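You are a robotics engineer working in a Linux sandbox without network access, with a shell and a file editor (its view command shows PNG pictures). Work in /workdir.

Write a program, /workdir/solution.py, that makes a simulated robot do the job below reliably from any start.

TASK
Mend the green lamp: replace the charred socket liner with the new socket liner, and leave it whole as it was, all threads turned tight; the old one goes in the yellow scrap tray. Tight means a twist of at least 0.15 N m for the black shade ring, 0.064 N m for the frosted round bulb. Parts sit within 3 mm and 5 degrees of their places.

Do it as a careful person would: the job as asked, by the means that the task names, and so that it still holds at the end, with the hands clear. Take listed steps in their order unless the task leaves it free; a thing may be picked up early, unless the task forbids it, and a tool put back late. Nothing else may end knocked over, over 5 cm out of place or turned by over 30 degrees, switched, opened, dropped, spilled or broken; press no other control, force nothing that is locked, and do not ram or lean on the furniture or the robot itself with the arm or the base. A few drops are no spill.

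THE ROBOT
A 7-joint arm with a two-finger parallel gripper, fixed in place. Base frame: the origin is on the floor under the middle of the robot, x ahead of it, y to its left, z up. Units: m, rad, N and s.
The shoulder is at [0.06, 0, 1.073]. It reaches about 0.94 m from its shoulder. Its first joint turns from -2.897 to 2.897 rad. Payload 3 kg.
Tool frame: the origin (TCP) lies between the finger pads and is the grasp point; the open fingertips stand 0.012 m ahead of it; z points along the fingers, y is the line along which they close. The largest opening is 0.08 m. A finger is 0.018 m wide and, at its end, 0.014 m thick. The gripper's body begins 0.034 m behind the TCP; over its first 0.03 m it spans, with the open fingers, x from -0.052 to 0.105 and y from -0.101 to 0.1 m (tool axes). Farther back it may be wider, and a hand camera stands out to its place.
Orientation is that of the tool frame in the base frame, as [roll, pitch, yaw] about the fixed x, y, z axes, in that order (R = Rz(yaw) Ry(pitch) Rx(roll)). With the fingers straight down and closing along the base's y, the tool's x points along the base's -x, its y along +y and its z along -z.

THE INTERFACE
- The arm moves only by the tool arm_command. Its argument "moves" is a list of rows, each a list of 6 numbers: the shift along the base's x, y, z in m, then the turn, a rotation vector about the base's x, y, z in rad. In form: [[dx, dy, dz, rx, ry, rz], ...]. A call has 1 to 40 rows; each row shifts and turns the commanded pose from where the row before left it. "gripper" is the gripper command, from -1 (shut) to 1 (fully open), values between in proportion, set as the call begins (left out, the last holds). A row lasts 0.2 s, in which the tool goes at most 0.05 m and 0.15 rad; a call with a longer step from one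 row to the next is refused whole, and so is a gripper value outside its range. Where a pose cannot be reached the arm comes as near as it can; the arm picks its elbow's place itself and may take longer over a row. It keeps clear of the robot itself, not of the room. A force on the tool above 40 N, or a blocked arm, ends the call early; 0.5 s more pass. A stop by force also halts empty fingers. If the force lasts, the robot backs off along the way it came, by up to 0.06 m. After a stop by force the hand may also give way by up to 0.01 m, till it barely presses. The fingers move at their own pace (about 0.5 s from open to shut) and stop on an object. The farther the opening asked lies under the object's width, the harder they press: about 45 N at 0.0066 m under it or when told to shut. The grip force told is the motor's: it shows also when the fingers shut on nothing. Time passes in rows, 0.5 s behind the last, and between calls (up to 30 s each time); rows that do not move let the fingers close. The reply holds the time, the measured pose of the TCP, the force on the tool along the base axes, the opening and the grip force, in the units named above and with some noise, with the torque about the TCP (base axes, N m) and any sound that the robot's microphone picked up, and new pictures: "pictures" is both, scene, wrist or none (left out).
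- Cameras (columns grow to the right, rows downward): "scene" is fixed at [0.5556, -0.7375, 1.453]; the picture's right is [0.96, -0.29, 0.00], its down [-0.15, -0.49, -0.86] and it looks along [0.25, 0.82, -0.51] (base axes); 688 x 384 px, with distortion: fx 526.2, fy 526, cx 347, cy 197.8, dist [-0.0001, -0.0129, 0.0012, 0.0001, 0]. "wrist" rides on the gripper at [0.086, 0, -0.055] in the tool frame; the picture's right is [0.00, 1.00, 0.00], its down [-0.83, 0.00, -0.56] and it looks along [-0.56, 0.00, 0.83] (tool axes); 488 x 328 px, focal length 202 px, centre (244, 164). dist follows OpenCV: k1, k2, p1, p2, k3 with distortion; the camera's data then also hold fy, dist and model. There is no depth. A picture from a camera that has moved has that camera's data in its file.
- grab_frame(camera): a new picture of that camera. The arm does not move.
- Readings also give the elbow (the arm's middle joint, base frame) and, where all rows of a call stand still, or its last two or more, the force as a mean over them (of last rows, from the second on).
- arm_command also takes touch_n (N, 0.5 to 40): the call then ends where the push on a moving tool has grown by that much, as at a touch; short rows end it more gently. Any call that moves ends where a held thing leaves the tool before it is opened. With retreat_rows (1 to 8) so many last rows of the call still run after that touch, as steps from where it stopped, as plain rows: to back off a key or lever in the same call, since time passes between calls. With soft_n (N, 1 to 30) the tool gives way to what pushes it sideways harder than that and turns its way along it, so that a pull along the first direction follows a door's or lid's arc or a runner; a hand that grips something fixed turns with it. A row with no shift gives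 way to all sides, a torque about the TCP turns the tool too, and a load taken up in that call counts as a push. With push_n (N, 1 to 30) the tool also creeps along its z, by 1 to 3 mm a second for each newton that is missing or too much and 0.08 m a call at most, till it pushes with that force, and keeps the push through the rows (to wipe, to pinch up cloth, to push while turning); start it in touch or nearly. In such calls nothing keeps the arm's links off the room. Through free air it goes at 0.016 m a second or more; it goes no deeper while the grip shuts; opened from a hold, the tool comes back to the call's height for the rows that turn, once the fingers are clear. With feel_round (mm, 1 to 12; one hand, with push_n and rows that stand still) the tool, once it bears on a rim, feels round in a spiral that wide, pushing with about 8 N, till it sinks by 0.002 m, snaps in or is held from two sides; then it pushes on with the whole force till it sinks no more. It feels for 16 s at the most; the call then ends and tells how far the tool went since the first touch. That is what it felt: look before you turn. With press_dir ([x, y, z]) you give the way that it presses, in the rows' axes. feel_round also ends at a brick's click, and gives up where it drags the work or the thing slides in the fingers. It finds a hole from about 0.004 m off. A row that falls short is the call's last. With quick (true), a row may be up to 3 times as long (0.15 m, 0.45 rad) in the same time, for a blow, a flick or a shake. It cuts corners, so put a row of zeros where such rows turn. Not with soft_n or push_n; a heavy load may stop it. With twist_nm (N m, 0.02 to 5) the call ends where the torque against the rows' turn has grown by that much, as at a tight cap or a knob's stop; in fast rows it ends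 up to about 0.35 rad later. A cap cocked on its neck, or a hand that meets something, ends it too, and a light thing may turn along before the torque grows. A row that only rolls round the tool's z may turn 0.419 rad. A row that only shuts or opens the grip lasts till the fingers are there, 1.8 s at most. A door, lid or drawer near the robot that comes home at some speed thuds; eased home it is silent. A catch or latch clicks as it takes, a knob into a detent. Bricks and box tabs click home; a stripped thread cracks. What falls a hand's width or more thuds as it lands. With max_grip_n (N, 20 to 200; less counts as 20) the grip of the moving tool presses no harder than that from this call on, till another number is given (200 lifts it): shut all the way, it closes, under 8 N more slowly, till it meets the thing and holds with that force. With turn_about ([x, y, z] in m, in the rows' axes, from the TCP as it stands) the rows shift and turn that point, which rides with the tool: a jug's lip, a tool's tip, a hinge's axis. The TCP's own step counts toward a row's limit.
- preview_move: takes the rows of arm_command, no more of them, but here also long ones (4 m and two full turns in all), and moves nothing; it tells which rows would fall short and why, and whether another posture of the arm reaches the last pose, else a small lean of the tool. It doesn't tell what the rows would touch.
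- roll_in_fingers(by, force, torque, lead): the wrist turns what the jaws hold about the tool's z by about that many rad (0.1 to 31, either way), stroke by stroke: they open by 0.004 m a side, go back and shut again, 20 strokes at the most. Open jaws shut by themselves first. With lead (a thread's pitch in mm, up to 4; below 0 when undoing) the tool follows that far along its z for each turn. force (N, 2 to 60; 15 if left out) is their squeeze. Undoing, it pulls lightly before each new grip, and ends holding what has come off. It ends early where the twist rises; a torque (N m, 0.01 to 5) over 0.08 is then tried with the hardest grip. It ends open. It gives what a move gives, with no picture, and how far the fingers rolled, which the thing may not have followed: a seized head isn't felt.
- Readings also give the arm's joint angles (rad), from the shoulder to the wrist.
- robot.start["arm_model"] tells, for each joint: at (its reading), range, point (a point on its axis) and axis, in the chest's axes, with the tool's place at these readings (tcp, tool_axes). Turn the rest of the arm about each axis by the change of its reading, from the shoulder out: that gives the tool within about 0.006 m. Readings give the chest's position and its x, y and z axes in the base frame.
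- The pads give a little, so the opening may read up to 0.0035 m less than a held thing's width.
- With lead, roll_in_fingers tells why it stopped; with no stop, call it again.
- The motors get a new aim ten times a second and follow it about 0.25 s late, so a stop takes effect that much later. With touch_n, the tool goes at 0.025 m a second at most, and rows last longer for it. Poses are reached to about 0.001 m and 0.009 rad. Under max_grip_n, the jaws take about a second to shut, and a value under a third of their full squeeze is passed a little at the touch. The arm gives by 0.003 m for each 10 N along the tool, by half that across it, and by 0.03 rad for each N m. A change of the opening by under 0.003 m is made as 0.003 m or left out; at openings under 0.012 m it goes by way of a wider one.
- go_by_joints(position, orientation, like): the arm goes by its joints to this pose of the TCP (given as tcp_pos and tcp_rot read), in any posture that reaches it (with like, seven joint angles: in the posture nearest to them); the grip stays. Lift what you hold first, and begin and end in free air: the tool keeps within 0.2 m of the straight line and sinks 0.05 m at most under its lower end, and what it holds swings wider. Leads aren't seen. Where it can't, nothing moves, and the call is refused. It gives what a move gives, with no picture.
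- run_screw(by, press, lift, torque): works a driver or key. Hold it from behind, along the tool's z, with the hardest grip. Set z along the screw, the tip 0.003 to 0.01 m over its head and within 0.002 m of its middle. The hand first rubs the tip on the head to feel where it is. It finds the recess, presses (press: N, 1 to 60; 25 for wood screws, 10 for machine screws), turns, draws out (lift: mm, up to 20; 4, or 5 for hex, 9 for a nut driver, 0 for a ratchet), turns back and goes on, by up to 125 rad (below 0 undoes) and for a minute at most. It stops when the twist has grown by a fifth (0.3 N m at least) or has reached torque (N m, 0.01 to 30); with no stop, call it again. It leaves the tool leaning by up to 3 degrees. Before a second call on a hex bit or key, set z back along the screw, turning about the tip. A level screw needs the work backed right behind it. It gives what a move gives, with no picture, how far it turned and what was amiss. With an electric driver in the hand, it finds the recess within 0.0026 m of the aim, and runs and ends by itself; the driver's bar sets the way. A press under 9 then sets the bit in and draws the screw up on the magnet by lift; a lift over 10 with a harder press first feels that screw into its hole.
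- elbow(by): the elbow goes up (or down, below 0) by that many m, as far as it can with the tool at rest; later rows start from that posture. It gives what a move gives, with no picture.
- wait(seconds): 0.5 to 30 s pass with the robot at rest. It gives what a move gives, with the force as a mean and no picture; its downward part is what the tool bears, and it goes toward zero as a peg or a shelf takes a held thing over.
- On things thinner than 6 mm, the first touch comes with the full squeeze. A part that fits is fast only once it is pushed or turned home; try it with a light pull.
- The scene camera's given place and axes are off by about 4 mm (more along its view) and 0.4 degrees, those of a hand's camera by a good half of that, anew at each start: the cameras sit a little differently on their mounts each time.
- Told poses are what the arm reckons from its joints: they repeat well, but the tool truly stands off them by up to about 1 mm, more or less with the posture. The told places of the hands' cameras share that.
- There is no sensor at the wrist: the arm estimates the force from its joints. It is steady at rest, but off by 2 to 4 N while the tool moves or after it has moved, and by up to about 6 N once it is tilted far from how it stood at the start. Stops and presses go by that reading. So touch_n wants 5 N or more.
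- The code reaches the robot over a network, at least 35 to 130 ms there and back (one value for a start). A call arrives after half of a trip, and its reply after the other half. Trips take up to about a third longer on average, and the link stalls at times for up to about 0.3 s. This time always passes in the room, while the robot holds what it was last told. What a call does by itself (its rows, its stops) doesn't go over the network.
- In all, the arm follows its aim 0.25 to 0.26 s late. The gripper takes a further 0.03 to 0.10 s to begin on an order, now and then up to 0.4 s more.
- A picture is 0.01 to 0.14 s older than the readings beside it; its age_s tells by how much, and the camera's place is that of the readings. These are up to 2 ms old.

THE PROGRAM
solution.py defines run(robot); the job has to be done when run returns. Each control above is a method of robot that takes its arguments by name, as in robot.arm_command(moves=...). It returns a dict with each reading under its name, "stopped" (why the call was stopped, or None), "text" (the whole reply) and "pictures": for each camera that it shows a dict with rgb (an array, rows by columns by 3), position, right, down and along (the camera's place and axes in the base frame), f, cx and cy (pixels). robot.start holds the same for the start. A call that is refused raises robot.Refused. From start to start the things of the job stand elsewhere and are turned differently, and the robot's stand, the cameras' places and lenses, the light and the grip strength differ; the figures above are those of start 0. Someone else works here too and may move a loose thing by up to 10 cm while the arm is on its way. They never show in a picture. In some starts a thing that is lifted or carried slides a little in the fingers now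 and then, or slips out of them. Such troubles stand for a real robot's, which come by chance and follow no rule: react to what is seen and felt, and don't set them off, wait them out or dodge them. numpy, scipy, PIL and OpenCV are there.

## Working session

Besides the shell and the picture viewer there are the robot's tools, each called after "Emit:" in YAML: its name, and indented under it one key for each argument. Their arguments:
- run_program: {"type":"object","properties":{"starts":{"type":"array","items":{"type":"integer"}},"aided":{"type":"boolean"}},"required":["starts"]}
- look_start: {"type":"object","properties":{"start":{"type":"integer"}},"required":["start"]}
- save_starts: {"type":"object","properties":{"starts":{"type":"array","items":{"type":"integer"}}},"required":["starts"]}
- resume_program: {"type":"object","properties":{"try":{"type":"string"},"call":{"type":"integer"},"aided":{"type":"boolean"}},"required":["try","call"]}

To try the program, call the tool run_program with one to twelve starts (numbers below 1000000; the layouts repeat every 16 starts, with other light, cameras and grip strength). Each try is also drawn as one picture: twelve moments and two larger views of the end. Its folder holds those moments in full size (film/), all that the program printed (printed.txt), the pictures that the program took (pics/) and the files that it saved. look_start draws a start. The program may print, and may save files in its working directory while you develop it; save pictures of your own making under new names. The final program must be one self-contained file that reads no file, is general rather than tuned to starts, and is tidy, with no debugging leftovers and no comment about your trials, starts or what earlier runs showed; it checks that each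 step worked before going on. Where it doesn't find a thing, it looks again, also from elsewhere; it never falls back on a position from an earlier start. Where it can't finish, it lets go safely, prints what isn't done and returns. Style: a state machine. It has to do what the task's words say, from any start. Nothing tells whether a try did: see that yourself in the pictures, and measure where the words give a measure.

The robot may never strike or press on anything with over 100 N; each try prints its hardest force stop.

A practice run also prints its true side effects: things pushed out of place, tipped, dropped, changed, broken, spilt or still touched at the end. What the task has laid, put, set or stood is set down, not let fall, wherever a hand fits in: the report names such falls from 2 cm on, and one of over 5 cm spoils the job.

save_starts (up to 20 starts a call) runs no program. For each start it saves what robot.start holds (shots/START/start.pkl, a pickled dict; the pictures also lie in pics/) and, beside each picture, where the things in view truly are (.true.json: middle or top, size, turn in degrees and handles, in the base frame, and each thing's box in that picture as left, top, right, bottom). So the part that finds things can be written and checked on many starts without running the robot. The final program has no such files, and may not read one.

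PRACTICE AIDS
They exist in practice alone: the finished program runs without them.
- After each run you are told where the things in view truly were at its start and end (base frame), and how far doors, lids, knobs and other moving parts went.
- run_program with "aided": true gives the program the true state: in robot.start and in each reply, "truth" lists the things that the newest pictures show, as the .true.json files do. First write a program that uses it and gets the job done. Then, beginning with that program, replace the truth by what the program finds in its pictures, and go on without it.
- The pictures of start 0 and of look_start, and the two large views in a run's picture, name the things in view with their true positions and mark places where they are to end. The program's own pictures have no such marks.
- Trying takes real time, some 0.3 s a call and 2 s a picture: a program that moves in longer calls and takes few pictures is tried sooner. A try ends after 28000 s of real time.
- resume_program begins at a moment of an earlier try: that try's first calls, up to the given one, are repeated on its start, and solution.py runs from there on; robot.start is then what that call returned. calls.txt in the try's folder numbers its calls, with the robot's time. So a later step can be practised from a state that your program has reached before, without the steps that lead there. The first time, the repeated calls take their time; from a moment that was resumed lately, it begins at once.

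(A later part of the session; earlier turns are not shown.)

View /workdir/dev/v.png

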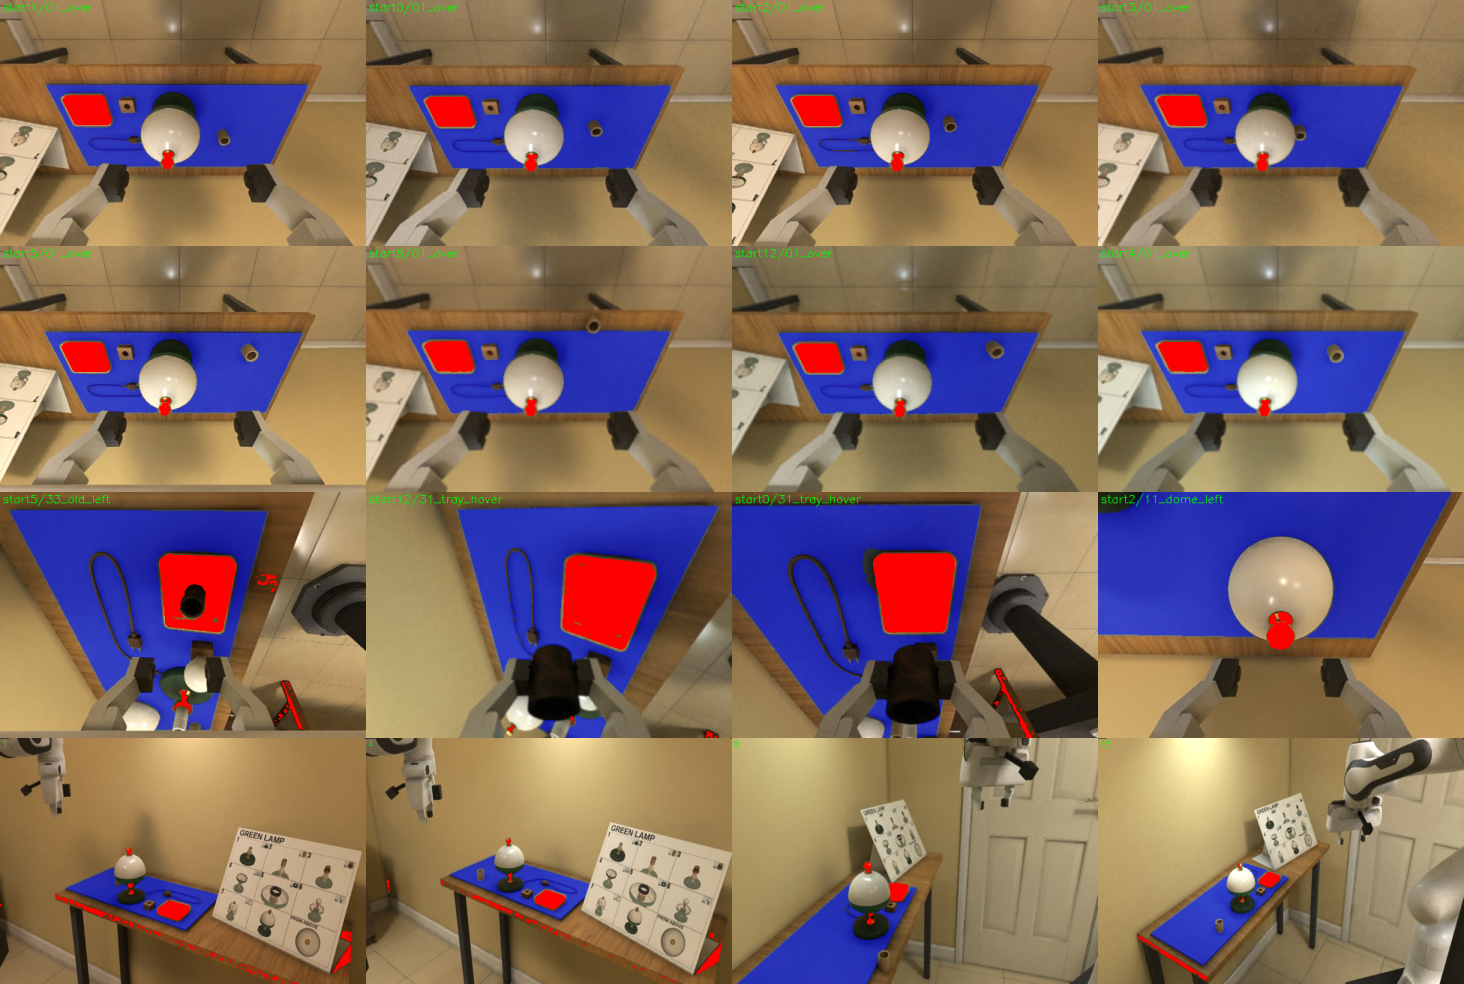

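```bash
cd /workdir; ls; ls src dev runs; cat src/a_head.py; cat src/b_vision.py
```

```text
dev
pics
runs
shots
solution.py
src
start0
dev:
ba.py
dbg.py
e1.py
e10.py
e11.py
e12.py
e13.py
e14.py
e15.py
e16.py
e17.py
e18.py
e19.py
e2.py
e3.py
e4.py
e5.py
e6.py
e7.py
e8.py
e9.py
lib.py
m_scene0.png
m_scene1.png
m_wrist0.png
m_wrist1.png
mk.sh
mk2.sh
mont.py
mounts.pkl
pk.py
t1.py
t2.py
tile.py
v.png
v1.py
v2.png
v2.py
v3.py
v4.py
v5.py
v6.py
vis.py
vlib.py

runs:
002_start1
003_start0
004_start0
005_start0
006_start0
007_start0
008_start0
009_start0
010_start0
011_start0
012_start0
013_start0
014_start0
015_start0
016_start0
017_start0
018_start12
019_start1
019_start12
020_start1
020_start12
021_start0
021_start12
021_start15
021_start2
021_start3
021_start4
021_start5
021_start8
022_start3
023_start3
024_start3
025_start3

src:
a_head.py
b_shapes.py
b_vision.py
c_arm.py
"""Mend the green lamp: take it apart, swap the charred socket liner for the new one, build it up again.

The dome is parked on the board and the bulb in its wooden block. The brass shell, the shade and the ring
come off and go back as one piece, called "shade" here. All parts are round, so they are found by fitting
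their outlines to the wrist camera's pictures. Lengths are in m, those of the outlines in mm.
"""
from collections import Counter, namedtuple
from enum import Enum

import cv2
import numpy as np
from scipy.spatial.transform import Rotation

UP = np.array([0.0, 0.0, 1.0])
FLAT = np.array([1.0, 1.0, 0.0])
FINGERS_DOWN = np.diag([-1.0, 1.0, -1.0])


class Setback(Exception):
    """A step did not work out; the state machine looks again and repeats it."""


# ---------------------------------------------------------------- geometry

def unit(v):
    v = np.asarray(v, float)
    return v / np.maximum(np.linalg.norm(v, axis=-1, keepdims=True), 1e-12)


def heading(angle):
    return np.array([np.cos(angle), np.sin(angle), 0.0])


def wrap(angle):
    return (angle + np.pi) % (2 * np.pi) - np.pi


def apart(a, b):
    """Distance on the level."""
    return np.linalg.norm(np.asarray(a)[..., :2] - np.asarray(b)[..., :2], axis=-1)


def square_grid(middle, spread, step):
    ticks = step * np.arange(-int(spread / step), int(spread / step) + 1)
    return middle + np.stack(np.meshgrid(ticks, ticks, [0.0]), -1)[:, :, 0]


def pose(point, yaw, tilt=0.0, roll=0.0):
    """Hand pose. The wrist camera looks along yaw; tilt swings the fingertips that way, roll to its left."""
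    return np.array([point[0], point[1], point[2], yaw, tilt, roll], float)


def frame(hand):
    return Rotation.from_euler("ZYX", [hand[3], -hand[4], hand[5]]).as_matrix() @ FINGERS_DOWN


def carried(points, hand):
    return hand[:3] + points @ frame(hand).T


def raised(hand, dz):
    moved = np.array(hand, float)
    moved[2] += dz
    return moved


def at_height(hand, z):
    return raised(hand, z - hand[2])


class Place:
    """Where a round part is: the middle of its lower end and the direction of its axis."""

    def __init__(self, foot, axis=UP):
        self.foot = np.array(foot, float)
        self.axis = unit(axis)
        side = unit(np.cross(self.axis, [1.0, 0, 0] if abs(self.axis[0]) < 0.9 else [0, 1.0, 0]))
        self.axes = np.array([side, np.cross(self.axis, side), self.axis])
        self.lean = np.arccos(np.clip(self.axis[2], -1, 1))

    def along(self, distance):
        return self.foot + distance * self.axis

    def local(self, points):
        return (points - self.foot) @ self.axes.T

    def seen_from(self, hand):
        return Place((self.foot - hand[:3]) @ frame(hand), self.axis @ frame(hand))

    def carried_by(self, hand):
        return Place(carried(self.foot, hand), frame(hand) @ self.axis)


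class Shape:
    """A body of revolution. `section` runs outward, up and inward again as (radius, height).
    `rims` are circles that show as edges: (radius, height, 1 if brighter inside or -1 if outside)."""

    AROUND = np.linspace(0, 2 * np.pi, 121)
    CELL = 0.00025
    MARGIN = 0.03

    def __init__(self, section, rims=()):
        self.section = np.array(section, float) / 1000
        self.rims = np.array(rims, float).reshape(-1, 3) / [1000, 1000, 1]
        self.radius, self.height = self.section.max(axis=0)
        skin = []
        for a, b in zip(self.section[:-1], self.section[1:]):
            normal = unit([b[1] - a[1], a[0] - b[0]])
            skin += [np.r_[point, normal] for point in np.linspace(a, b, int(np.linalg.norm(b - a) / 0.0015) + 2)]
        skin = np.array(skin)
        self.surface = np.concatenate([self.spun(skin[:, :2]), self.spun(skin[:, 2:])], -1)
        self.points = self.surface[::5, ::6, :3].reshape(-1, 3)
        size = (np.array([self.height + 2 * self.MARGIN, self.radius + self.MARGIN]) / self.CELL).astype(int)
        solid = np.zeros(size, np.uint8)
        cv2.fillPoly(solid, [np.round((self.section + [0, self.MARGIN]) / self.CELL).astype(np.int32)], 1)
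        self.field = self.CELL * (cv2.distanceTransform(1 - solid, cv2.DIST_L2, 5)
                                  - cv2.distanceTransform(solid, cv2.DIST_L2, 5))

    def spun(self, profile):
        r, z = profile[:, :1], profile[:, 1:2]
        return np.stack([r * np.cos(self.AROUND), r * np.sin(self.AROUND), z + 0 * self.AROUND], -1)

    def distance(self, points):
        """From the body to points in its own frame; below 0 inside."""
        column = np.minimum(np.hypot(points[..., 0], points[..., 1]) / self.CELL + 0.5, self.field.shape[1] - 1)
        row = np.clip((points[..., 2] + self.MARGIN) / self.CELL + 0.5, 0, self.field.shape[0] - 1)
        return self.field[row.astype(int), column.astype(int)]

    def hides(self, place, points, eye):
        """Which of the points lie behind this body, seen from the eye."""
        points, bound = place.local(points), np.hypot(self.radius, self.height / 2)
        rays = unit(place.local(eye) - points)
        to_middle = UP * self.height / 2 - points
        nearest = (to_middle * rays).sum(axis=1)
        hidden = (to_middle ** 2).sum(axis=1) - nearest ** 2 < bound ** 2
        steps = np.maximum(nearest[hidden, None] + np.arange(-bound, bound, 0.001), 0.0015)
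        probes = points[hidden, None] + rays[hidden, None] * steps[..., None]
        hidden[hidden] = (self.distance(probes) < -1.2 * self.CELL).any(axis=1)
        return hidden

    def edges(self, place, view, spacing=2.5):
        """Points of the outlines and rims in sight, their normals across the line of sight, their signs."""
        eye = place.local(view.position)
        ring = self.spun(self.rims).reshape(-1, 3)
        outward = unit(np.cross(np.cross(UP, ring), eye - ring)) * np.sign(eye[2] - ring[:, 2:])
        found = [np.c_[ring, outward, np.repeat(self.rims[:, 2], len(self.AROUND))]]
        facing = ((eye - self.surface[..., :3]) * self.surface[..., 3:]).sum(-1)
        for a, b in ((np.s_[:-1], np.s_[1:]), (np.s_[:, :-1], np.s_[:, 1:])):
            flips = facing[a] * facing[b] < 0
            share = (facing[a][flips] / (facing[a][flips] - facing[b][flips]))[:, None]
            found.append(np.c_[self.surface[a][flips] * (1 - share) + self.surface[b][flips] * share, 0 * share])
        found = np.vstack(found)
        points = place.foot + found[:, :3] @ place.axes
        pixels = view.project(points)[0]
        keep = np.flatnonzero(view.sees(pixels))
        keep = keep[~self.hides(place, points[keep], view.position)]
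        keep = keep[np.unique((pixels[keep] / spacing).astype(int) @ [4096, 1], return_index=True)[1]]
        for shape, where in view.blockers:
            keep = keep[~shape.hides(where, points[keep], view.position)]
        return points[keep], unit(found[keep, 3:6]) @ place.axes, found[keep, 6]


# ---------------------------------------------------------------- pictures

class View:
    """A picture with its camera, and what is known to stand in the way in it."""

    def __init__(self, picture, mount=np.zeros(6)):
        self.f = picture["f"]
        self.centre = np.array([picture["cx"], picture["cy"]]) - 0.5
        self.told = np.array(picture["position"]), unit([picture[k] for k in ("right", "down", "along")])
        self.remount(mount)
        self.rgb = cv2.GaussianBlur(picture["rgb"].astype(np.float32), (0, 0), 0.6)
        self.soft = cv2.GaussianBlur(self.rgb, (0, 0), 1.0)
        self.slopes = [cv2.Sobel(self.soft, cv2.CV_32F, dx, 1 - dx) / 8 for dx in (1, 0)]
        self.clear = np.zeros(self.rgb.shape[:2], np.uint8)
        self.clear[3:-12, 3:-3] = 1
        self.blockers = []

    def remount(self, mount):
        """Correct the told camera by a shift and a turn in its own axes."""
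        position, axes = self.told
        self.position = position + mount[:3] @ axes
        self.axes = Rotation.from_rotvec(mount[3:]).as_matrix().T @ axes

    def cover(self, corners):
        cv2.fillConvexPoly(self.clear, cv2.convexHull(self.project(corners)[0].astype(np.int32)), 0)

    def project(self, points):
        local = (points - self.position) @ self.axes.T
        depth = np.maximum(local[..., 2], 1e-3)
        return local[..., :2] * (self.f / depth)[..., None] + self.centre, depth

    def ray(self, pixel):
        return unit(np.r_[(np.asarray(pixel) - self.centre) / self.f, 1.0] @ self.axes)

    def on_level(self, pixel, z):
        ray = self.ray(pixel)
        return self.position + ray * (z - self.position[2]) / ray[2]

    @staticmethod
    def pick(image, pixels):
        grid = np.clip(pixels, -9, 2000).astype(np.float32).reshape(-1, pixels.shape[-2], 2)
        return cv2.remap(image, grid, None, cv2.INTER_LINEAR).reshape(pixels.shape[:-1] + image.shape[2:])

    def sees(self, pixels):
        return self.pick(self.clear, pixels) > 0

    def shows(self, mask, points):
        """Whether the picture's mask is set where these points lie."""
        return self.pick(mask.astype(np.uint8) * self.clear, self.project(points)[0]) > 0

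    def colour(self, points):
        return np.median(self.pick(self.rgb, self.project(points)[0]), axis=0)

    def blueness(self, against=0):
        """Blue against red (0) or green (1), counted from that of the bluest things in sight."""
        ratio = np.log((self.soft[..., 2] + 6) / (self.soft[..., against] + 6))
        return ratio - np.clip(np.percentile(ratio, 99), 0.2 - 0.2 * against, 0.7)

    def blue(self):
        return (self.blueness() > -0.28) & (self.blueness(1) > -0.22)

    def yellow(self):
        return self.blueness(1) < -0.9


def largest_patch(mask):
    """The outline of the largest patch in a mask, or None."""
    patches = cv2.findContours(mask.astype(np.uint8), cv2.RETR_EXTERNAL, cv2.CHAIN_APPROX_NONE)[0]
    return max(patches, key=cv2.contourArea) if patches else None


def sweep(shape, view, guess, spread, rise=0.0):
    """The best match among places up to `spread` aside of the guess and `rise` above or below it."""
    points, normals, signs = shape.edges(guess, view, spacing=3.5)
    if len(points) < 8:
        return guess, 0.0
    step = 1.5 * np.linalg.norm(guess.along(shape.height / 2) - view.position) / view.f
    levels = step * np.arange(-int(rise / step), int(rise / step) + 1)
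    shifts = np.vstack([square_grid(z * UP, spread, step).reshape(-1, 3) for z in levels])
    across = unit(normals @ view.axes[:2].T)
    scores = []
    for some in np.array_split(shifts, len(shifts) // 2000 + 1):
        gx, gy = (view.pick(slope, view.project(points + some[:, None])[0]) for slope in view.slopes)
        change = gx * across[:, :1] + gy * across[:, 1:]
        askew = np.linalg.norm(gx * across[:, 1:] - gy * across[:, :1], axis=-1)
        strength = np.linalg.norm(change, axis=-1) * (change.sum(-1) * signs <= 0)
        scores.append((np.maximum(strength - 1.5 * askew, 0) / (strength + 4)).sum(axis=1) / (len(points) + 4))
    scores = np.concatenate(scores)
    return Place(guess.foot + shifts[np.argmax(scores)], guess.axis), scores.max()


def edge_misses(view, edges, window):
    """For each edge point: how many pixels farther out the picture has its edge, and how strong that is."""
    points, normals, signs = edges
    across = unit(normals @ view.axes[:2].T)
    offsets = np.arange(-window - 1, window + 1.25, 0.5)
    line = view.project(points)[0][:, None] + across[:, None] * offsets[:, None]
    beside = across[:, None, ::-1] * [1, -1]
    colours = sum(view.pick(view.rgb, line + k * beside) for k in (-1, 0, 1)) / 3
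    change = colours[:, 2:] - colours[:, :-2]
    strength = np.linalg.norm(change, axis=-1) * (change.sum(-1) * signs[:, None] <= 0)
    before, here, after = strength[:, :-2], strength[:, 1:-1], strength[:, 2:]
    peaks = np.where((here >= before) & (here > after), here, 0)
    best = np.argmax(np.sqrt(peaks) * np.exp(-0.5 * (offsets[2:-2] / window) ** 2), axis=1)
    before, here, after, peak = (x[np.arange(len(best)), best] for x in (before, here, after, peaks))
    return offsets[2:-2][best] + 0.25 * (after - before) / np.maximum(2 * here - before - after, 1e-3), peak


def fit(shape, view, guess, height, lean):
    """Pull the shape onto the picture's edges; the guess may be off by about that height and lean.
    Returns the place and the share of the shape's edges that the picture bears out."""
    loose = np.array([0.01, 0.01, height, lean, lean, lean])
    place, support = guess, 0.0
    for window in (3.0, 3.0, 2.5, 2.0, 1.5, 1.5):
        points, normals, _ = edges = shape.edges(place, view)
        if len(points) < 10:
            return guess, 0.0
        misses, strength = edge_misses(view, edges, window)
        weights = strength ** 2 / (strength ** 2 + 5 ** 2)
        middle = place.along(shape.height / 2)
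        scale = view.f / view.project(points)[1] / np.linalg.norm(normals @ view.axes[:2].T, axis=1)
        rows = np.c_[normals, np.cross(points - middle, normals)] * scale[:, None]
        off = np.r_[middle - guess.along(shape.height / 2), np.cross(guess.axis, place.axis)]
        change = np.zeros(6)
        for _ in range(4):
            weighted = rows.T * weights / (1 + ((misses - rows @ change) / (0.5 * window)) ** 2) ** 2
            change = np.linalg.solve(weighted @ rows + np.diag(loose ** -2), weighted @ misses - off / loose ** 2)
        support = np.mean(weights * (np.abs(misses - rows @ change) < 0.7))
        axis = Rotation.from_rotvec(change[3:]).apply(place.axis)
        place = Place(middle + change[:3] - axis * shape.height / 2, axis)
    return place, support
```

```bash
cd /workdir; cat src/b_shapes.py; cat src/c_arm.py
```

```text
# ---------------------------------------------------------------- the things

DOME = Shape([(57, 0), (60, 0), (62.1, 10.2), (61.4, 19.8), (59, 29.4), (55.2, 38), (50.5, 45.5), (44.4, 52.6),
              (36.6, 59), (28.5, 63.9), (18.7, 67.4), (11.5, 69.9), (11, 71.1), (5.9, 73.6), (6, 78.1),
              (10.9, 82.3), (11.8, 90.3), (8.9, 94.3), (0, 94.4), (0, 10), (57, 10), (57, 0)])
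BULB = Shape([(0, 0), (2.9, 0), (6.8, 3.8), (6.7, 21.6), (7.8, 22.6), (9.6, 26.9), (13, 33), (16.7, 38)]
             + [(22.55 * np.cos(a), 53.3 + 22.55 * np.sin(a)) for a in np.radians(np.arange(-30, 91, 10))])
LINER = Shape([(11.3, 0), (14.2, 0), (14.3, 35.3), (11.3, 34.6), (11.3, 0)], rims=[(11.3, 34.6, -1)])
SHADE = Shape([(12, 0), (20, 0), (20, 11), (47, 13), (55.7, 22.5), (62, 25.2), (61.6, 40.7), (60.2, 40.2),
               (58, 28), (48, 17), (17.5, 15), (18, 36.4), (16.3, 39.2), (11.8, 39.3), (12, 0)],
              rims=[(61.6, 40.7, 1), (60.2, 40.2, -1), (11.8, 39.3, -1)])
BASE = Shape([(0, 0), (57.3, 0), (57.7, 10.6), (54.6, 16.8), (12, 22), (6.6, 26), (6.6, 41), (16.9, 44.7),
              (19.1, 54.6), (11.1, 54.4), (11, 87.5), (7.2, 87.4), (7.2, 72), (0, 72)], rims=[(7.2, 87.4, -1)])
HOLE = Shape([(7.5, 17.9), (7.6, 18)], rims=[(7.5, 18, -1)])
BLOCK = Shape([(7.5, 0), (21, 0), (21, 18), (7.5, 18), (7.5, 0)])
TRAY = Shape([(0, 0), (56, 0), (56, 22), (38, 22), (38, 4), (0, 4)])
FINGER_OUTLINE = np.array([[x, y, z] for x in (-0.009, 0.009) for y, z in
                           ((0.001, 0.013), (0.015, 0.013), (0.001, -0.012), (0.006, -0.04), (0.04, -0.04))])


class Setback(Exception):
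    """A step did not work out; the state machine looks again and repeats it."""


class Arm:
    """Moves the tool to absolute poses and keeps track of what has been commanded."""

    def __init__(self, robot):
        self.robot = robot
        model = robot.start["arm_model"]
        points = np.array(model["point"])
        self.shoulder = np.array(robot.start["chest position"]) + points[1] @ np.array(robot.start["chest axes"])
        self.stretch = np.linalg.norm(points[3] - points[1]) + np.linalg.norm(points[4] - points[3])
        to_tcp = np.array(model["tcp"]) - points[5]
        self.hand_length = to_tcp @ unit(model["axis"][6])
        self.wrist_offset = np.sqrt(to_tcp @ to_tcp - self.hand_length ** 2)
        self.heard = ""
        self.read(robot.start)
        self.aim = self.at.copy()

    def read(self, reply):
        self.reply = reply
        turn = Rotation.from_euler("xyz", reply["tcp_rot"]).as_matrix() @ FINGERS_DOWN
        yaw, pitch, roll = Rotation.from_matrix(turn).as_euler("ZYX")
        joints = reply["joint angles"]
        rough = self.bearing(reply["tcp_pos"]) - joints[6]
        self.at = pose(reply["tcp_pos"], rough + wrap(yaw - rough), -pitch, roll)
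        self.width = reply["gripper_width"]
        self.force = np.array(reply["ft_force"])
        self.stopped = reply.get("stopped") or ""
        self.heard += " ".join(line for line in reply["text"].split("\n") if line.startswith("heard"))

    def bearing(self, point):
        return np.arctan2(point[1] - self.shoulder[1], point[0] - self.shoulder[0])

    def slack(self, p):
        """How much the arm could still stretch at this pose; below 0 it is out of reach."""
        along = frame(p)[:, 2]
        flange = p[:3] - self.hand_length * along
        inward = self.shoulder - flange
        wrist = flange + self.wrist_offset * unit(inward - along * (inward @ along))
        return self.stretch - 0.003 - np.linalg.norm(wrist - self.shoulder)

    def usable_yaw(self, point, yaw):
        """The same heading, counted within the range of the last joint, or None."""
        middle = self.bearing(point) + 0.75
        off = wrap(yaw - middle)
        return middle + off if abs(off) < 2.5 else None

    def move(self, *targets, step=0.035, turn=0.13, rest=1, **options):
        """Go through the poses on straight lines. Returns why the motion stopped early, or ''."""
        rows, ends, here = [], [], self.aim
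        for target in targets:
            change = target - here
            spin_only = np.abs(change[[0, 1, 2, 4, 5]]).max() < 1e-9 and np.abs(here[4:]).max() < 1e-9
            limit = 0.4 if spin_only and turn >= 0.13 else turn
            count = max(np.linalg.norm(change[:3]) / step, np.abs(change[3:]).sum() / limit, 1)
            for share in np.linspace(0, 1, int(np.ceil(count)) + 1)[1:]:
                last = ends[-1] if ends else self.aim
                ends.append(here + share * change)
                spin = Rotation.from_matrix(frame(ends[-1]) @ frame(last).T).as_rotvec()
                rows.append([float(x) for x in np.round(np.r_[ends[-1][:3] - last[:3], spin], 7)])
            here = target
        rows += [[0.0] * 6] * rest
        ends += [here] * rest
        pictures = options.pop("pictures", None)
        for first in range(0, len(rows), 40):
            if pictures and first + 40 >= len(rows):
                options["pictures"] = pictures
            start, end = self.aim, ends[min(first + 40, len(rows)) - 1]
            self.read(self.robot.arm_command(moves=rows[first:first + 40], **options))
            self.aim = end.copy()
            if self.stopped:
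                self.aim = self.at.copy()
                if "row's line" in self.stopped and len(targets) == 1:
                    line = end - start
                    self.aim = start + line * ((self.at - start)[:3] @ line[:3]) / max(line[:3] @ line[:3], 1e-12)
                break
        return self.stopped

    def go(self, *targets, **options):
        """A move through free air, which must arrive."""
        for _ in range(3):
            if self.move(*targets, **options):
                raise Setback("a move was stopped: " + self.stopped)
            miss = self.at - targets[-1]
            if np.linalg.norm(miss[:3]) < 0.0015 and np.abs(miss[3:]).max() < 0.013:
                return
            self.aim = self.at.copy()
            targets = targets[-1:]
        if np.linalg.norm(miss[:3]) > 0.004:
            raise Setback("the arm does not reach its aim")

    def open(self, width, **options):
        self.move(self.aim, gripper=float(width / 0.04 - 1), **options)

    def shut(self, force, **options):
        self.move(self.aim, gripper=-1.0, max_grip_n=force, **options)
        return self.width

    def lower(self, z, touch=7.0):
        """Go straight down until something bears the hand. Returns False if it got to z without that."""
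        stop = None
        while self.move(at_height(self.aim, z), step=0.005, rest=0, touch_n=touch):
            if "force on the tool changed" not in self.stopped:
                raise Setback("lowering was stopped: " + self.stopped)
            if stop is not None and stop - self.at[2] < 0.001:
                return True
            stop = self.at[2]
        return False

    def roll(self, **options):
        self.read(self.robot.roll_in_fingers(**options))
        self.aim = self.at.copy()
        return self.stopped


def box_points(x, y, z, gap=0.008):
    """Points on the walls and the front face of a box in the tool frame."""
    axes = [np.linspace(a, b, int(np.ceil((b - a) / gap)) + 1) for a, b in (x, y, z)]
    grid = np.stack(np.meshgrid(*axes, indexing="ij"), -1).reshape(-1, 3)
    return grid[np.isin(grid[:, 0], x) | np.isin(grid[:, 1], y) | (grid[:, 2] == z[1])]


HAND_BODY = np.vstack([box_points((-0.032, 0.032), (-0.101, 0.101), (-0.09, -0.034), 0.014),
                       box_points((0.032, 0.105), (-0.022, 0.022), (-0.08, -0.034), 0.014),
                       box_points((-0.052, -0.032), (-0.045, 0.045), (-0.08, -0.034), 0.014)])


def hand_points(width):
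    finger = np.vstack([box_points((-0.009, 0.009), (width / 2, width / 2 + 0.014), (-0.008, 0.012)),
                        box_points((-0.011, 0.011), (width / 2, width / 2 + 0.026), (-0.034, -0.016), 0.012)])
    return np.vstack([HAND_BODY, finger, finger * [1, -1, 1]])
```

```bash
cd /workdir; cat dev/t2.py; cat dev/vlib.py; cat dev/pk.py
```

```text
import pickle, traceback
U = np.array([1, -1, 0]) / 2 ** .5; V = np.array([1, 1, 0]) / 2 ** .5
def run(robot):
    arm = Arm(robot); T = {}; n = [0]; held = [None]; log = open('log.txt', 'w'); notes = []
    def say(*a): print(*a, file=log, flush=True)
    def note(*a): s = 't=%.0f ' % arm.reply['time'] + ' '.join(str(x) for x in a); say('NOTE', s); notes.append(s)
    def take(r):
        for t in r.get('truth') or []:
            if 'centre' in t and 'size' in t:
                o = T.get(t['name'])
                if o and np.linalg.norm(np.subtract(o['centre'], t['centre'])) > 0.003 and not any(k in t['name'] for k in (held[0] or [])):
                    note('MOVED', t['name'], o['centre'], t['centre'], o.get('yaw'), t.get('yaw'), t.get('tilt'))
                T[t['name']] = t
    _read = arm.read
    def read(r):
        _read(r); take(r)
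        if r.get('stopped') or 'heard' in r['text']:
            say('   t=%.0f' % r['time'], np.round(arm.at, 4).tolist(), r['gripper_width'], r['ft_force'], (r['stopped'] or '')[:60], [l for l in r['text'].split('\n') if l.startswith(('heard', 'fingers'))])
    arm.read = read; read(robot.start)
    def tr(k): return [t for nme, t in T.items() if k in nme][0]
    def P(k): return np.array(tr(k)['centre'])
    last = {}
    def snap(tag, k=None):
        r = robot.grab_frame(camera='wrist'); n[0] += 1; take(r)
        pickle.dump({'pic': r['pictures']['wrist'], 'truth': dict(T), 'now': [t['name'] for t in r['truth']], 'at': arm.at, 'w': arm.width, 'tag': tag}, open('%02d_%s.pkl' % (n[0], tag), 'wb'))
        if k:
            rel = (P(k) - arm.at[:3]) @ frame(arm.at) * 1000
            say('%-12s t=%.0f w=%.4f' % (tag, arm.reply['time'], arm.width), k, P(k), 'rel', np.round(rel).astype(int), 'yaw', tr(k)['yaw'], 'tilt', tr(k)['tilt'])
            if tag.endswith(('grip', 'free')): last[k] = rel
            elif tag.endswith(('up', 'there', 'turned', 'low')) and k in last:
                if np.linalg.norm(rel - last[k]) > 2.9: note('SLID', tag, np.round(rel - last[k]), 'tilt', tr(k)['tilt'], 'w', arm.width)
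                last[k] = rel
    L = P('dome') * [1, 1, 0]
    def at(u, v, z): return L + u * U + v * V + z * UP
    def over(k, z): return P(k) * [1, 1, 0] + z * UP
    Y = np.pi / 4; Y2 = Y + np.pi / 2; B = arm.bearing(L); S = {}
    def need_tilt(ps):
        for t in np.arange(0, 0.65, 0.03):
            if all(arm.slack(pose(p, arm.bearing(p), t)) > 0.002 for p in ps): return t
        return 0.6
    arm.go(pose(at(-0.03, -0.12, 1.05), Y)); snap('over', 'new')
    for y in (B - 1.5, B + 0.3, B + 2.4):
        arm.go(pose(at(0, 0, 0.965), arm.aim[3])); arm.go(pose(at(0, 0, 0.965), y)); snap('cal', 'dome')
    arm.go(pose(at(0, 0, 0.965), B)); arm.go(pose(at(0, 0, 0.98), B, 0.45)); snap('calt')
    liner = P('new'); lu, lv = (liner - L) @ U, (liner - L) @ V
    dome_spot = at(-0.17, max(0.135, lv + 0.1), 0.838); mid = at(-0.13, 0.04, 0.996)
    tilt = need_tilt([dome_spot, dome_spot + 0.09 * UP, at(0, 0, 1.0)]); say('dome tilt', tilt)
    lean = 0.0 if arm.slack(pose(at(.115, -.025, 0.8), Y2)) > 0.001 else -0.03
    blk = at(.115, -.025, 0)
    def dome_off():
        arm.go(pose(over('dome', 0.965), B, tilt), gripper=0.4); snap('dome_hover', 'dome'); held[0] = ['dome']
        arm.go(pose(over('dome', P('dome')[2] + 0.037), B, tilt)); snap('dome_at', 'dome'); arm.shut(200); snap('dome_grip', 'dome')
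        arm.go(at_height(arm.aim, 0.996), step=0.02); snap('dome_up', 'dome')
        arm.go(pose(mid, arm.bearing(mid), tilt), pose(dome_spot + 0.06 * UP, arm.bearing(dome_spot), tilt), pose(dome_spot + 0.025 * UP, arm.bearing(dome_spot), tilt)); snap('dome_there', 'dome')
        arm.lower(0.825); S['dome'] = arm.aim.copy(); arm.open(0.056); arm.go(raised(arm.aim, 0.045)); snap('dome_left', 'dome')
        arm.go(pose(at(-0.1, 0.05, 0.95), B, tilt))
    def bulb_out():
        arm.go(pose(at(0, 0, 0.935), B)); snap('bulb_hover', 'bulb'); held[0] = ['bulb']
        arm.go(pose(at(0, 0, 0.935), B + 2.4)); snap('bulb_hover2', 'bulb'); arm.go(pose(at(0, 0, 0.935), B - 1.5)); snap('bulb_hover3', 'bulb')
        arm.go(pose(over('bulb', P('bulb')[2] + 0.015), B - 1.5), gripper=0.6); snap('bulb_at', 'bulb')
        say(arm.roll(by=-25, force=15, lead=-2.8)); snap('bulb_free', 'bulb')
        arm.go(at_height(arm.aim, 0.912), step=0.02); snap('bulb_up', 'bulb')
        arm.go(pose(arm.aim, arm.aim[3])); arm.go(pose(arm.aim, Y2)); snap('bulb_turned', 'bulb')
        arm.go(pose(blk + 0.912 * UP, Y2, 0, lean), pose(blk + 0.845 * UP, Y2, 0, lean)); snap('bulb_there', 'bulb')
        arm.go(pose(blk + 0.84 * UP + (blk - P('bulb')) * [1, 1, 0] + lean * 0.038 * V, Y2, 0, lean))
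        arm.lower(0.795); arm.open(0.062); snap('bulb_down', 'bulb'); arm.go(at_height(arm.aim, 0.87)); snap('bulb_left', 'bulb')
    def unit_off():
        arm.go(pose(over('shade', 0.89), Y)); snap('unit_hover', 'shade'); held[0] = ['shade', 'shell']
        arm.go(pose(over('shade', P('shade')[2] + 0.014), Y), gripper=0.5); arm.lower(0.77); arm.go(raised(arm.aim, 0.001)); snap('unit_at', 'shade')
        arm.shut(200); snap('unit_grip', 'shade')
        arm.move(raised(arm.aim, 0.012), step=0.003); arm.go(at_height(arm.aim, 0.88), step=0.02); snap('unit_up', 'shade')
        liner = P('new'); best = None
        for u in np.arange(-0.3, -0.13, 0.005):
            for v in np.arange(-0.05, 0.03, 0.005):
                q = at(u, v, 0.782); c = min(np.linalg.norm((q - liner)[:2]) - 0.08, np.linalg.norm((q - dome_spot)[:2]) - 0.135, np.hypot(u, v) - 0.125, arm.slack(pose(q, Y)))
                if best is None or c > best[0]: best = (c, q)
        unit_spot = best[1]; say('unit spot', best)
        arm.go(pose(at_height(unit_spot, 0.88), Y), pose(at_height(unit_spot, 0.81), Y)); snap('unit_there', 'shade')
        arm.lower(0.77); arm.open(0.06); arm.go(at_height(arm.aim, 0.87)); snap('unit_left', 'shade')
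    def old_out():
        arm.go(pose(over('charred', 0.88), Y)); snap('old_hover', 'charred'); held[0] = ['charred']
        arm.go(pose(over('charred', P('charred')[2] + 0.002), Y)); arm.shut(20); snap('old_grip', 'charred')
        arm.go(at_height(arm.aim, 0.875), step=0.015); snap('old_up', 'charred')
        roll = 0
        while arm.slack(pose(over('tray', 0.775), Y2, 0, roll)) < 0.002: roll -= 0.02
        arm.go(pose(arm.aim, Y2)); arm.go(pose(over('tray', 0.875), Y2, 0, roll)); snap('tray_hover', 'tray'); arm.go(pose(over('tray', 0.81), Y2, 0, roll)); snap('old_there', 'charred')
        arm.lower(0.765); arm.open(0.037); arm.go(at_height(arm.aim, 0.88)); snap('old_left', 'charred')
    def new_in():
        arm.go(pose(at(0, 0, 0.885), Y)); snap('core', 'new')
        for k in range(2):
            arm.go(pose(over('new', 0.875), Y), gripper=0.3); snap('new_hover', 'new')
        arm.go(pose(over('new', P('new')[2] + 0.052), Y)); snap('new_hover2', 'new'); held[0] = ['new']
        arm.go(pose(over('new', P('new')[2] + 0.002), Y)); snap('new_at', 'new'); arm.shut(20); snap('new_grip', 'new')
        arm.go(at_height(arm.aim, 0.875), step=0.02); snap('new_up', 'new')
        arm.go(pose(over('base', 0.875), Y)); snap('new_there', 'new')
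        arm.go(pose(arm.aim[:3] + (P('base') - P('new')) * [1, 1, 0], Y))
        arm.lower(0.815); arm.open(0.05); arm.go(at_height(arm.aim, 0.88)); snap('new_left', 'new')
    def unit_on():
        arm.go(pose(over('shade', 0.87), Y), gripper=0.5); snap('unit2_hover', 'shade'); held[0] = ['shade', 'shell']
        arm.go(pose(over('shade', P('shade')[2] + 0.014), Y)); arm.lower(0.76); arm.go(raised(arm.aim, 0.001)); arm.shut(200); snap('unit2_grip', 'shade')
        arm.go(at_height(arm.aim, 0.885), step=0.02); snap('unit2_up', 'shade')
        arm.go(pose(over('base', 0.885), Y)); snap('unit2_there', 'shade')
        arm.go(pose(arm.aim[:3] + (P('base') - P('shade')) * [1, 1, 0], Y))
        arm.lower(0.82); arm.heard = ''
        arm.move(at_height(arm.aim, arm.aim[2] - 0.025), step=0.003, touch_n=26, rest=0); snap('unit2_in', 'shade'); note('push', arm.heard, P('shell'))
        arm.open(0.06); arm.aim = arm.at.copy(); arm.go(pose(over('shade', 0.836), Y + 0.3)); arm.shut(200)
        for k in range(2):
            y0 = arm.at[3]; arm.move(pose(arm.aim, y0 - 0.7), turn=0.06, twist_nm=0.3, rest=0); snap('ring', 'shell'); say('ring turned', arm.at[3] - y0, tr('ring')['yaw'], tr('base')['yaw'])
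        arm.open(0.06); arm.go(at_height(arm.aim, 0.89)); snap('unit2_left', 'shade')
    def bulb_in():
        arm.go(pose(over('bulb', 0.88), Y2, 0, lean)); snap('bulb2_hover', 'bulb'); held[0] = ['bulb']
        arm.go(pose(over('bulb', P('bulb')[2] + 0.015), Y2, 0, lean)); arm.shut(25); snap('bulb2_grip', 'bulb')
        arm.go(at_height(arm.aim, 0.91), step=0.02); snap('bulb2_up', 'bulb')
        arm.go(pose(over('shade', 0.91), Y2)); snap('bulb2_there', 'bulb')
        arm.go(pose(arm.aim[:3] + (P('shade') - P('bulb')) * [1, 1, 0], Y2))
        arm.lower(0.87); snap('bulb2_in', 'bulb')
        say(arm.roll(by=20, force=15, torque=0.08, lead=2.8)); snap('bulb2_rolled', 'bulb'); say('base', P('base'), tr('base')['yaw'])
        arm.go(pose(over('bulb', 0.8765), B + 0.8)); arm.shut(30)
        for tw in (0.12, 0.12):
            y0 = arm.at[3]; arm.move(pose(arm.aim, y0 - 0.5), turn=0.03, twist_nm=tw, rest=0); snap('bulbtw', 'bulb'); say('bulb turned', tw, arm.at[3] - y0, P('base'), tr('base')['yaw'])
        arm.open(0.062); arm.go(at_height(arm.aim, 0.94)); arm.go(pose(arm.aim, B)); snap('bulb2_left', 'bulb')
    def dome_on():
        dome_pose = S['dome']
        arm.go(pose(at(-0.1, 0.05, 0.95), B, tilt), raised(dome_pose, 0.045), gripper=0.4); snap('dome2_hover', 'dome'); held[0] = ['dome']
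        arm.go(pose(over('dome', P('dome')[2] + 0.037), dome_pose[3], tilt)); arm.shut(200); snap('dome2_grip', 'dome')
        arm.go(raised(arm.aim, 0.06), step=0.02); snap('dome2_up', 'dome')
        arm.go(pose(mid, arm.bearing(mid), tilt), pose(over('shade', 0.996), B, tilt)); snap('dome2_there', 'dome')
        arm.go(pose(arm.aim[:3] + (P('shade') - P('dome')) * [1, 1, 0], B, tilt)); arm.go(at_height(arm.aim, 0.945)); snap('dome2_low', 'dome')
        arm.lower(0.915); arm.open(0.056); arm.go(at_height(arm.aim, 0.975)); snap('end', 'dome')
        arm.go(pose(at(0, -0.1, 0.96), Y, 0.4)); snap('end2', 'dome')
    try:
        for stage in (dome_off, bulb_out, unit_off, old_out, new_in, unit_on, bulb_in, dome_on):
            for attempt in range(2):
                try:
                    stage(); held[0] = None; break
                except Setback as e:
                    robot.wait(seconds=1.0); arm.aim = arm.at.copy(); k = held[0][0] if held[0] else 'dome'
                    snap('trouble', k); note('SETBACK', stage.__name__, str(e)[20:70], 'tcp', np.round(arm.at[:3], 3), k, P(k), 'tilt', tr(k)['tilt'], arm.heard[-30:])
                    if tr(k)['tilt'] > 10 or attempt: return
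                    arm.open(0.06); arm.go(at_height(arm.aim, max(arm.aim[2], 0.9)))
    except Exception:
        say(traceback.format_exc()); note('CRASH')
    finally:
        print('\n'.join(notes))
import sys, os, glob, pickle, time
sys.path.insert(0, '/workdir/dev')
from pk import find, sheet
for f in ('a_head', 'b_vision', 'b_shapes'): exec(open('/workdir/src/%s.py' % f).read())
np.set_printoptions(suppress=True, linewidth=170, precision=2)
MOUNTS = pickle.load(open('/workdir/dev/mounts.pkl', 'rb'))
RUNS = ['020_start1', '021_start0', '021_start2', '021_start3', '021_start5', '021_start8', '021_start12', '021_start4', '021_start15']
U = np.array([1, -1, 0]) / 2 ** .5; V = np.array([1, 1, 0]) / 2 ** .5
def load(f, mount=None, fingers=True):
    d = pickle.load(open(f, 'rb'))
    if mount is None: mount = MOUNTS[f.split('/')[-2].split('_')[1]]
    if 'at' not in d:
        turn = Rotation.from_euler("xyz", d["tcp_rot"]).as_matrix() @ FINGERS_DOWN
        y, p, r = Rotation.from_matrix(turn).as_euler("ZYX"); d['at'] = pose(d['tcp_pos'], y, -p, r)
        d['truth'] = {t['name']: t for t in d['truth'] or [] if 'centre' in t and 'size' in t}
    v = View(d['pic'], mount); v.d = d; v.name = f.split('/')[-2][4:] + '/' + f.split('/')[-1][:-4]
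    if fingers:
        for side in (1, -1): v.cover(carried((FINGER_OUTLINE + [0, d['w'] / 2, 0]) * [1, side, 1], d['at']))
    return v
def tr(v, k): return [t for n, t in v.d['truth'].items() if k in n][0]
def foot(v, k):
    t = tr(v, k); return np.array([t['centre'][0], t['centre'][1], t['foot_top_z'][0]])
def draw(v, items, size=480, pad=12, gain=1.4):
    E = [s.edges(p, v, 3.5) for s, p in items]
    px = np.vstack([v.project(e[0])[0] for e in E if len(e[0])] or [np.array([[0, 0], [488, 328.]])])
    lo, hi = px.min(0) - pad, px.max(0) + pad; k = size / (hi - lo).max()
    M = np.array([[k, 0, -lo[0] * k], [0, k, -lo[1] * k]])
    im = cv2.warpAffine(cv2.convertScaleAbs(v.d['pic']['rgb'][:, :, ::-1], alpha=gain), M, (size, int((hi - lo)[1] * k)), flags=cv2.INTER_CUBIC)
    for e in E:
        if not len(e[0]): continue
        m, s = edge_misses(v, e, 1.5)
        for p, mm, ss in zip(v.project(e[0])[0], m, s):
            cv2.circle(im, tuple(np.round((p - lo) * k * 16).astype(int).tolist()), 20, (0, 255, 0) if ss > 5 and abs(mm) < .8 else (0, 0, 255), -1, cv2.LINE_AA, 4)
    cv2.putText(im, v.name, (3, 14), 0, 0.45, (255, 255, 0), 1); return im
import sys, glob, pickle, cv2, numpy as np
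def find(run, tag):
    fs = sorted(glob.glob('/workdir/runs/%s/*_%s.pkl' % (run, tag)) + glob.glob('/workdir/runs/%s/%s.pkl' % (run, tag)))
    return fs
def sheet(ims, cols, out='/workdir/dev/v.png'):
    ims = list(ims); H = max(i.shape[0] for i in ims); W = max(i.shape[1] for i in ims)
    ims = [cv2.copyMakeBorder(i, 0, H - i.shape[0], 0, W - i.shape[1], 0) for i in ims]
    while len(ims) % cols: ims.append(ims[0] * 0)
    cv2.imwrite(out, np.vstack([np.hstack(ims[i:i + cols]) for i in range(0, len(ims), cols)]))
if __name__ == '__main__':
    run = sys.argv[1]; ims = []
    for tag in sys.argv[2:]:
        for f in find(run, tag)[:1]:
            im = cv2.convertScaleAbs(pickle.load(open(f, 'rb'))['pic']['rgb'][:, :, ::-1], alpha=1.3)
            cv2.putText(im, tag, (3, 14), 0, 0.5, (0, 0, 255), 1); ims.append(im)
    sheet(ims, 3)
```

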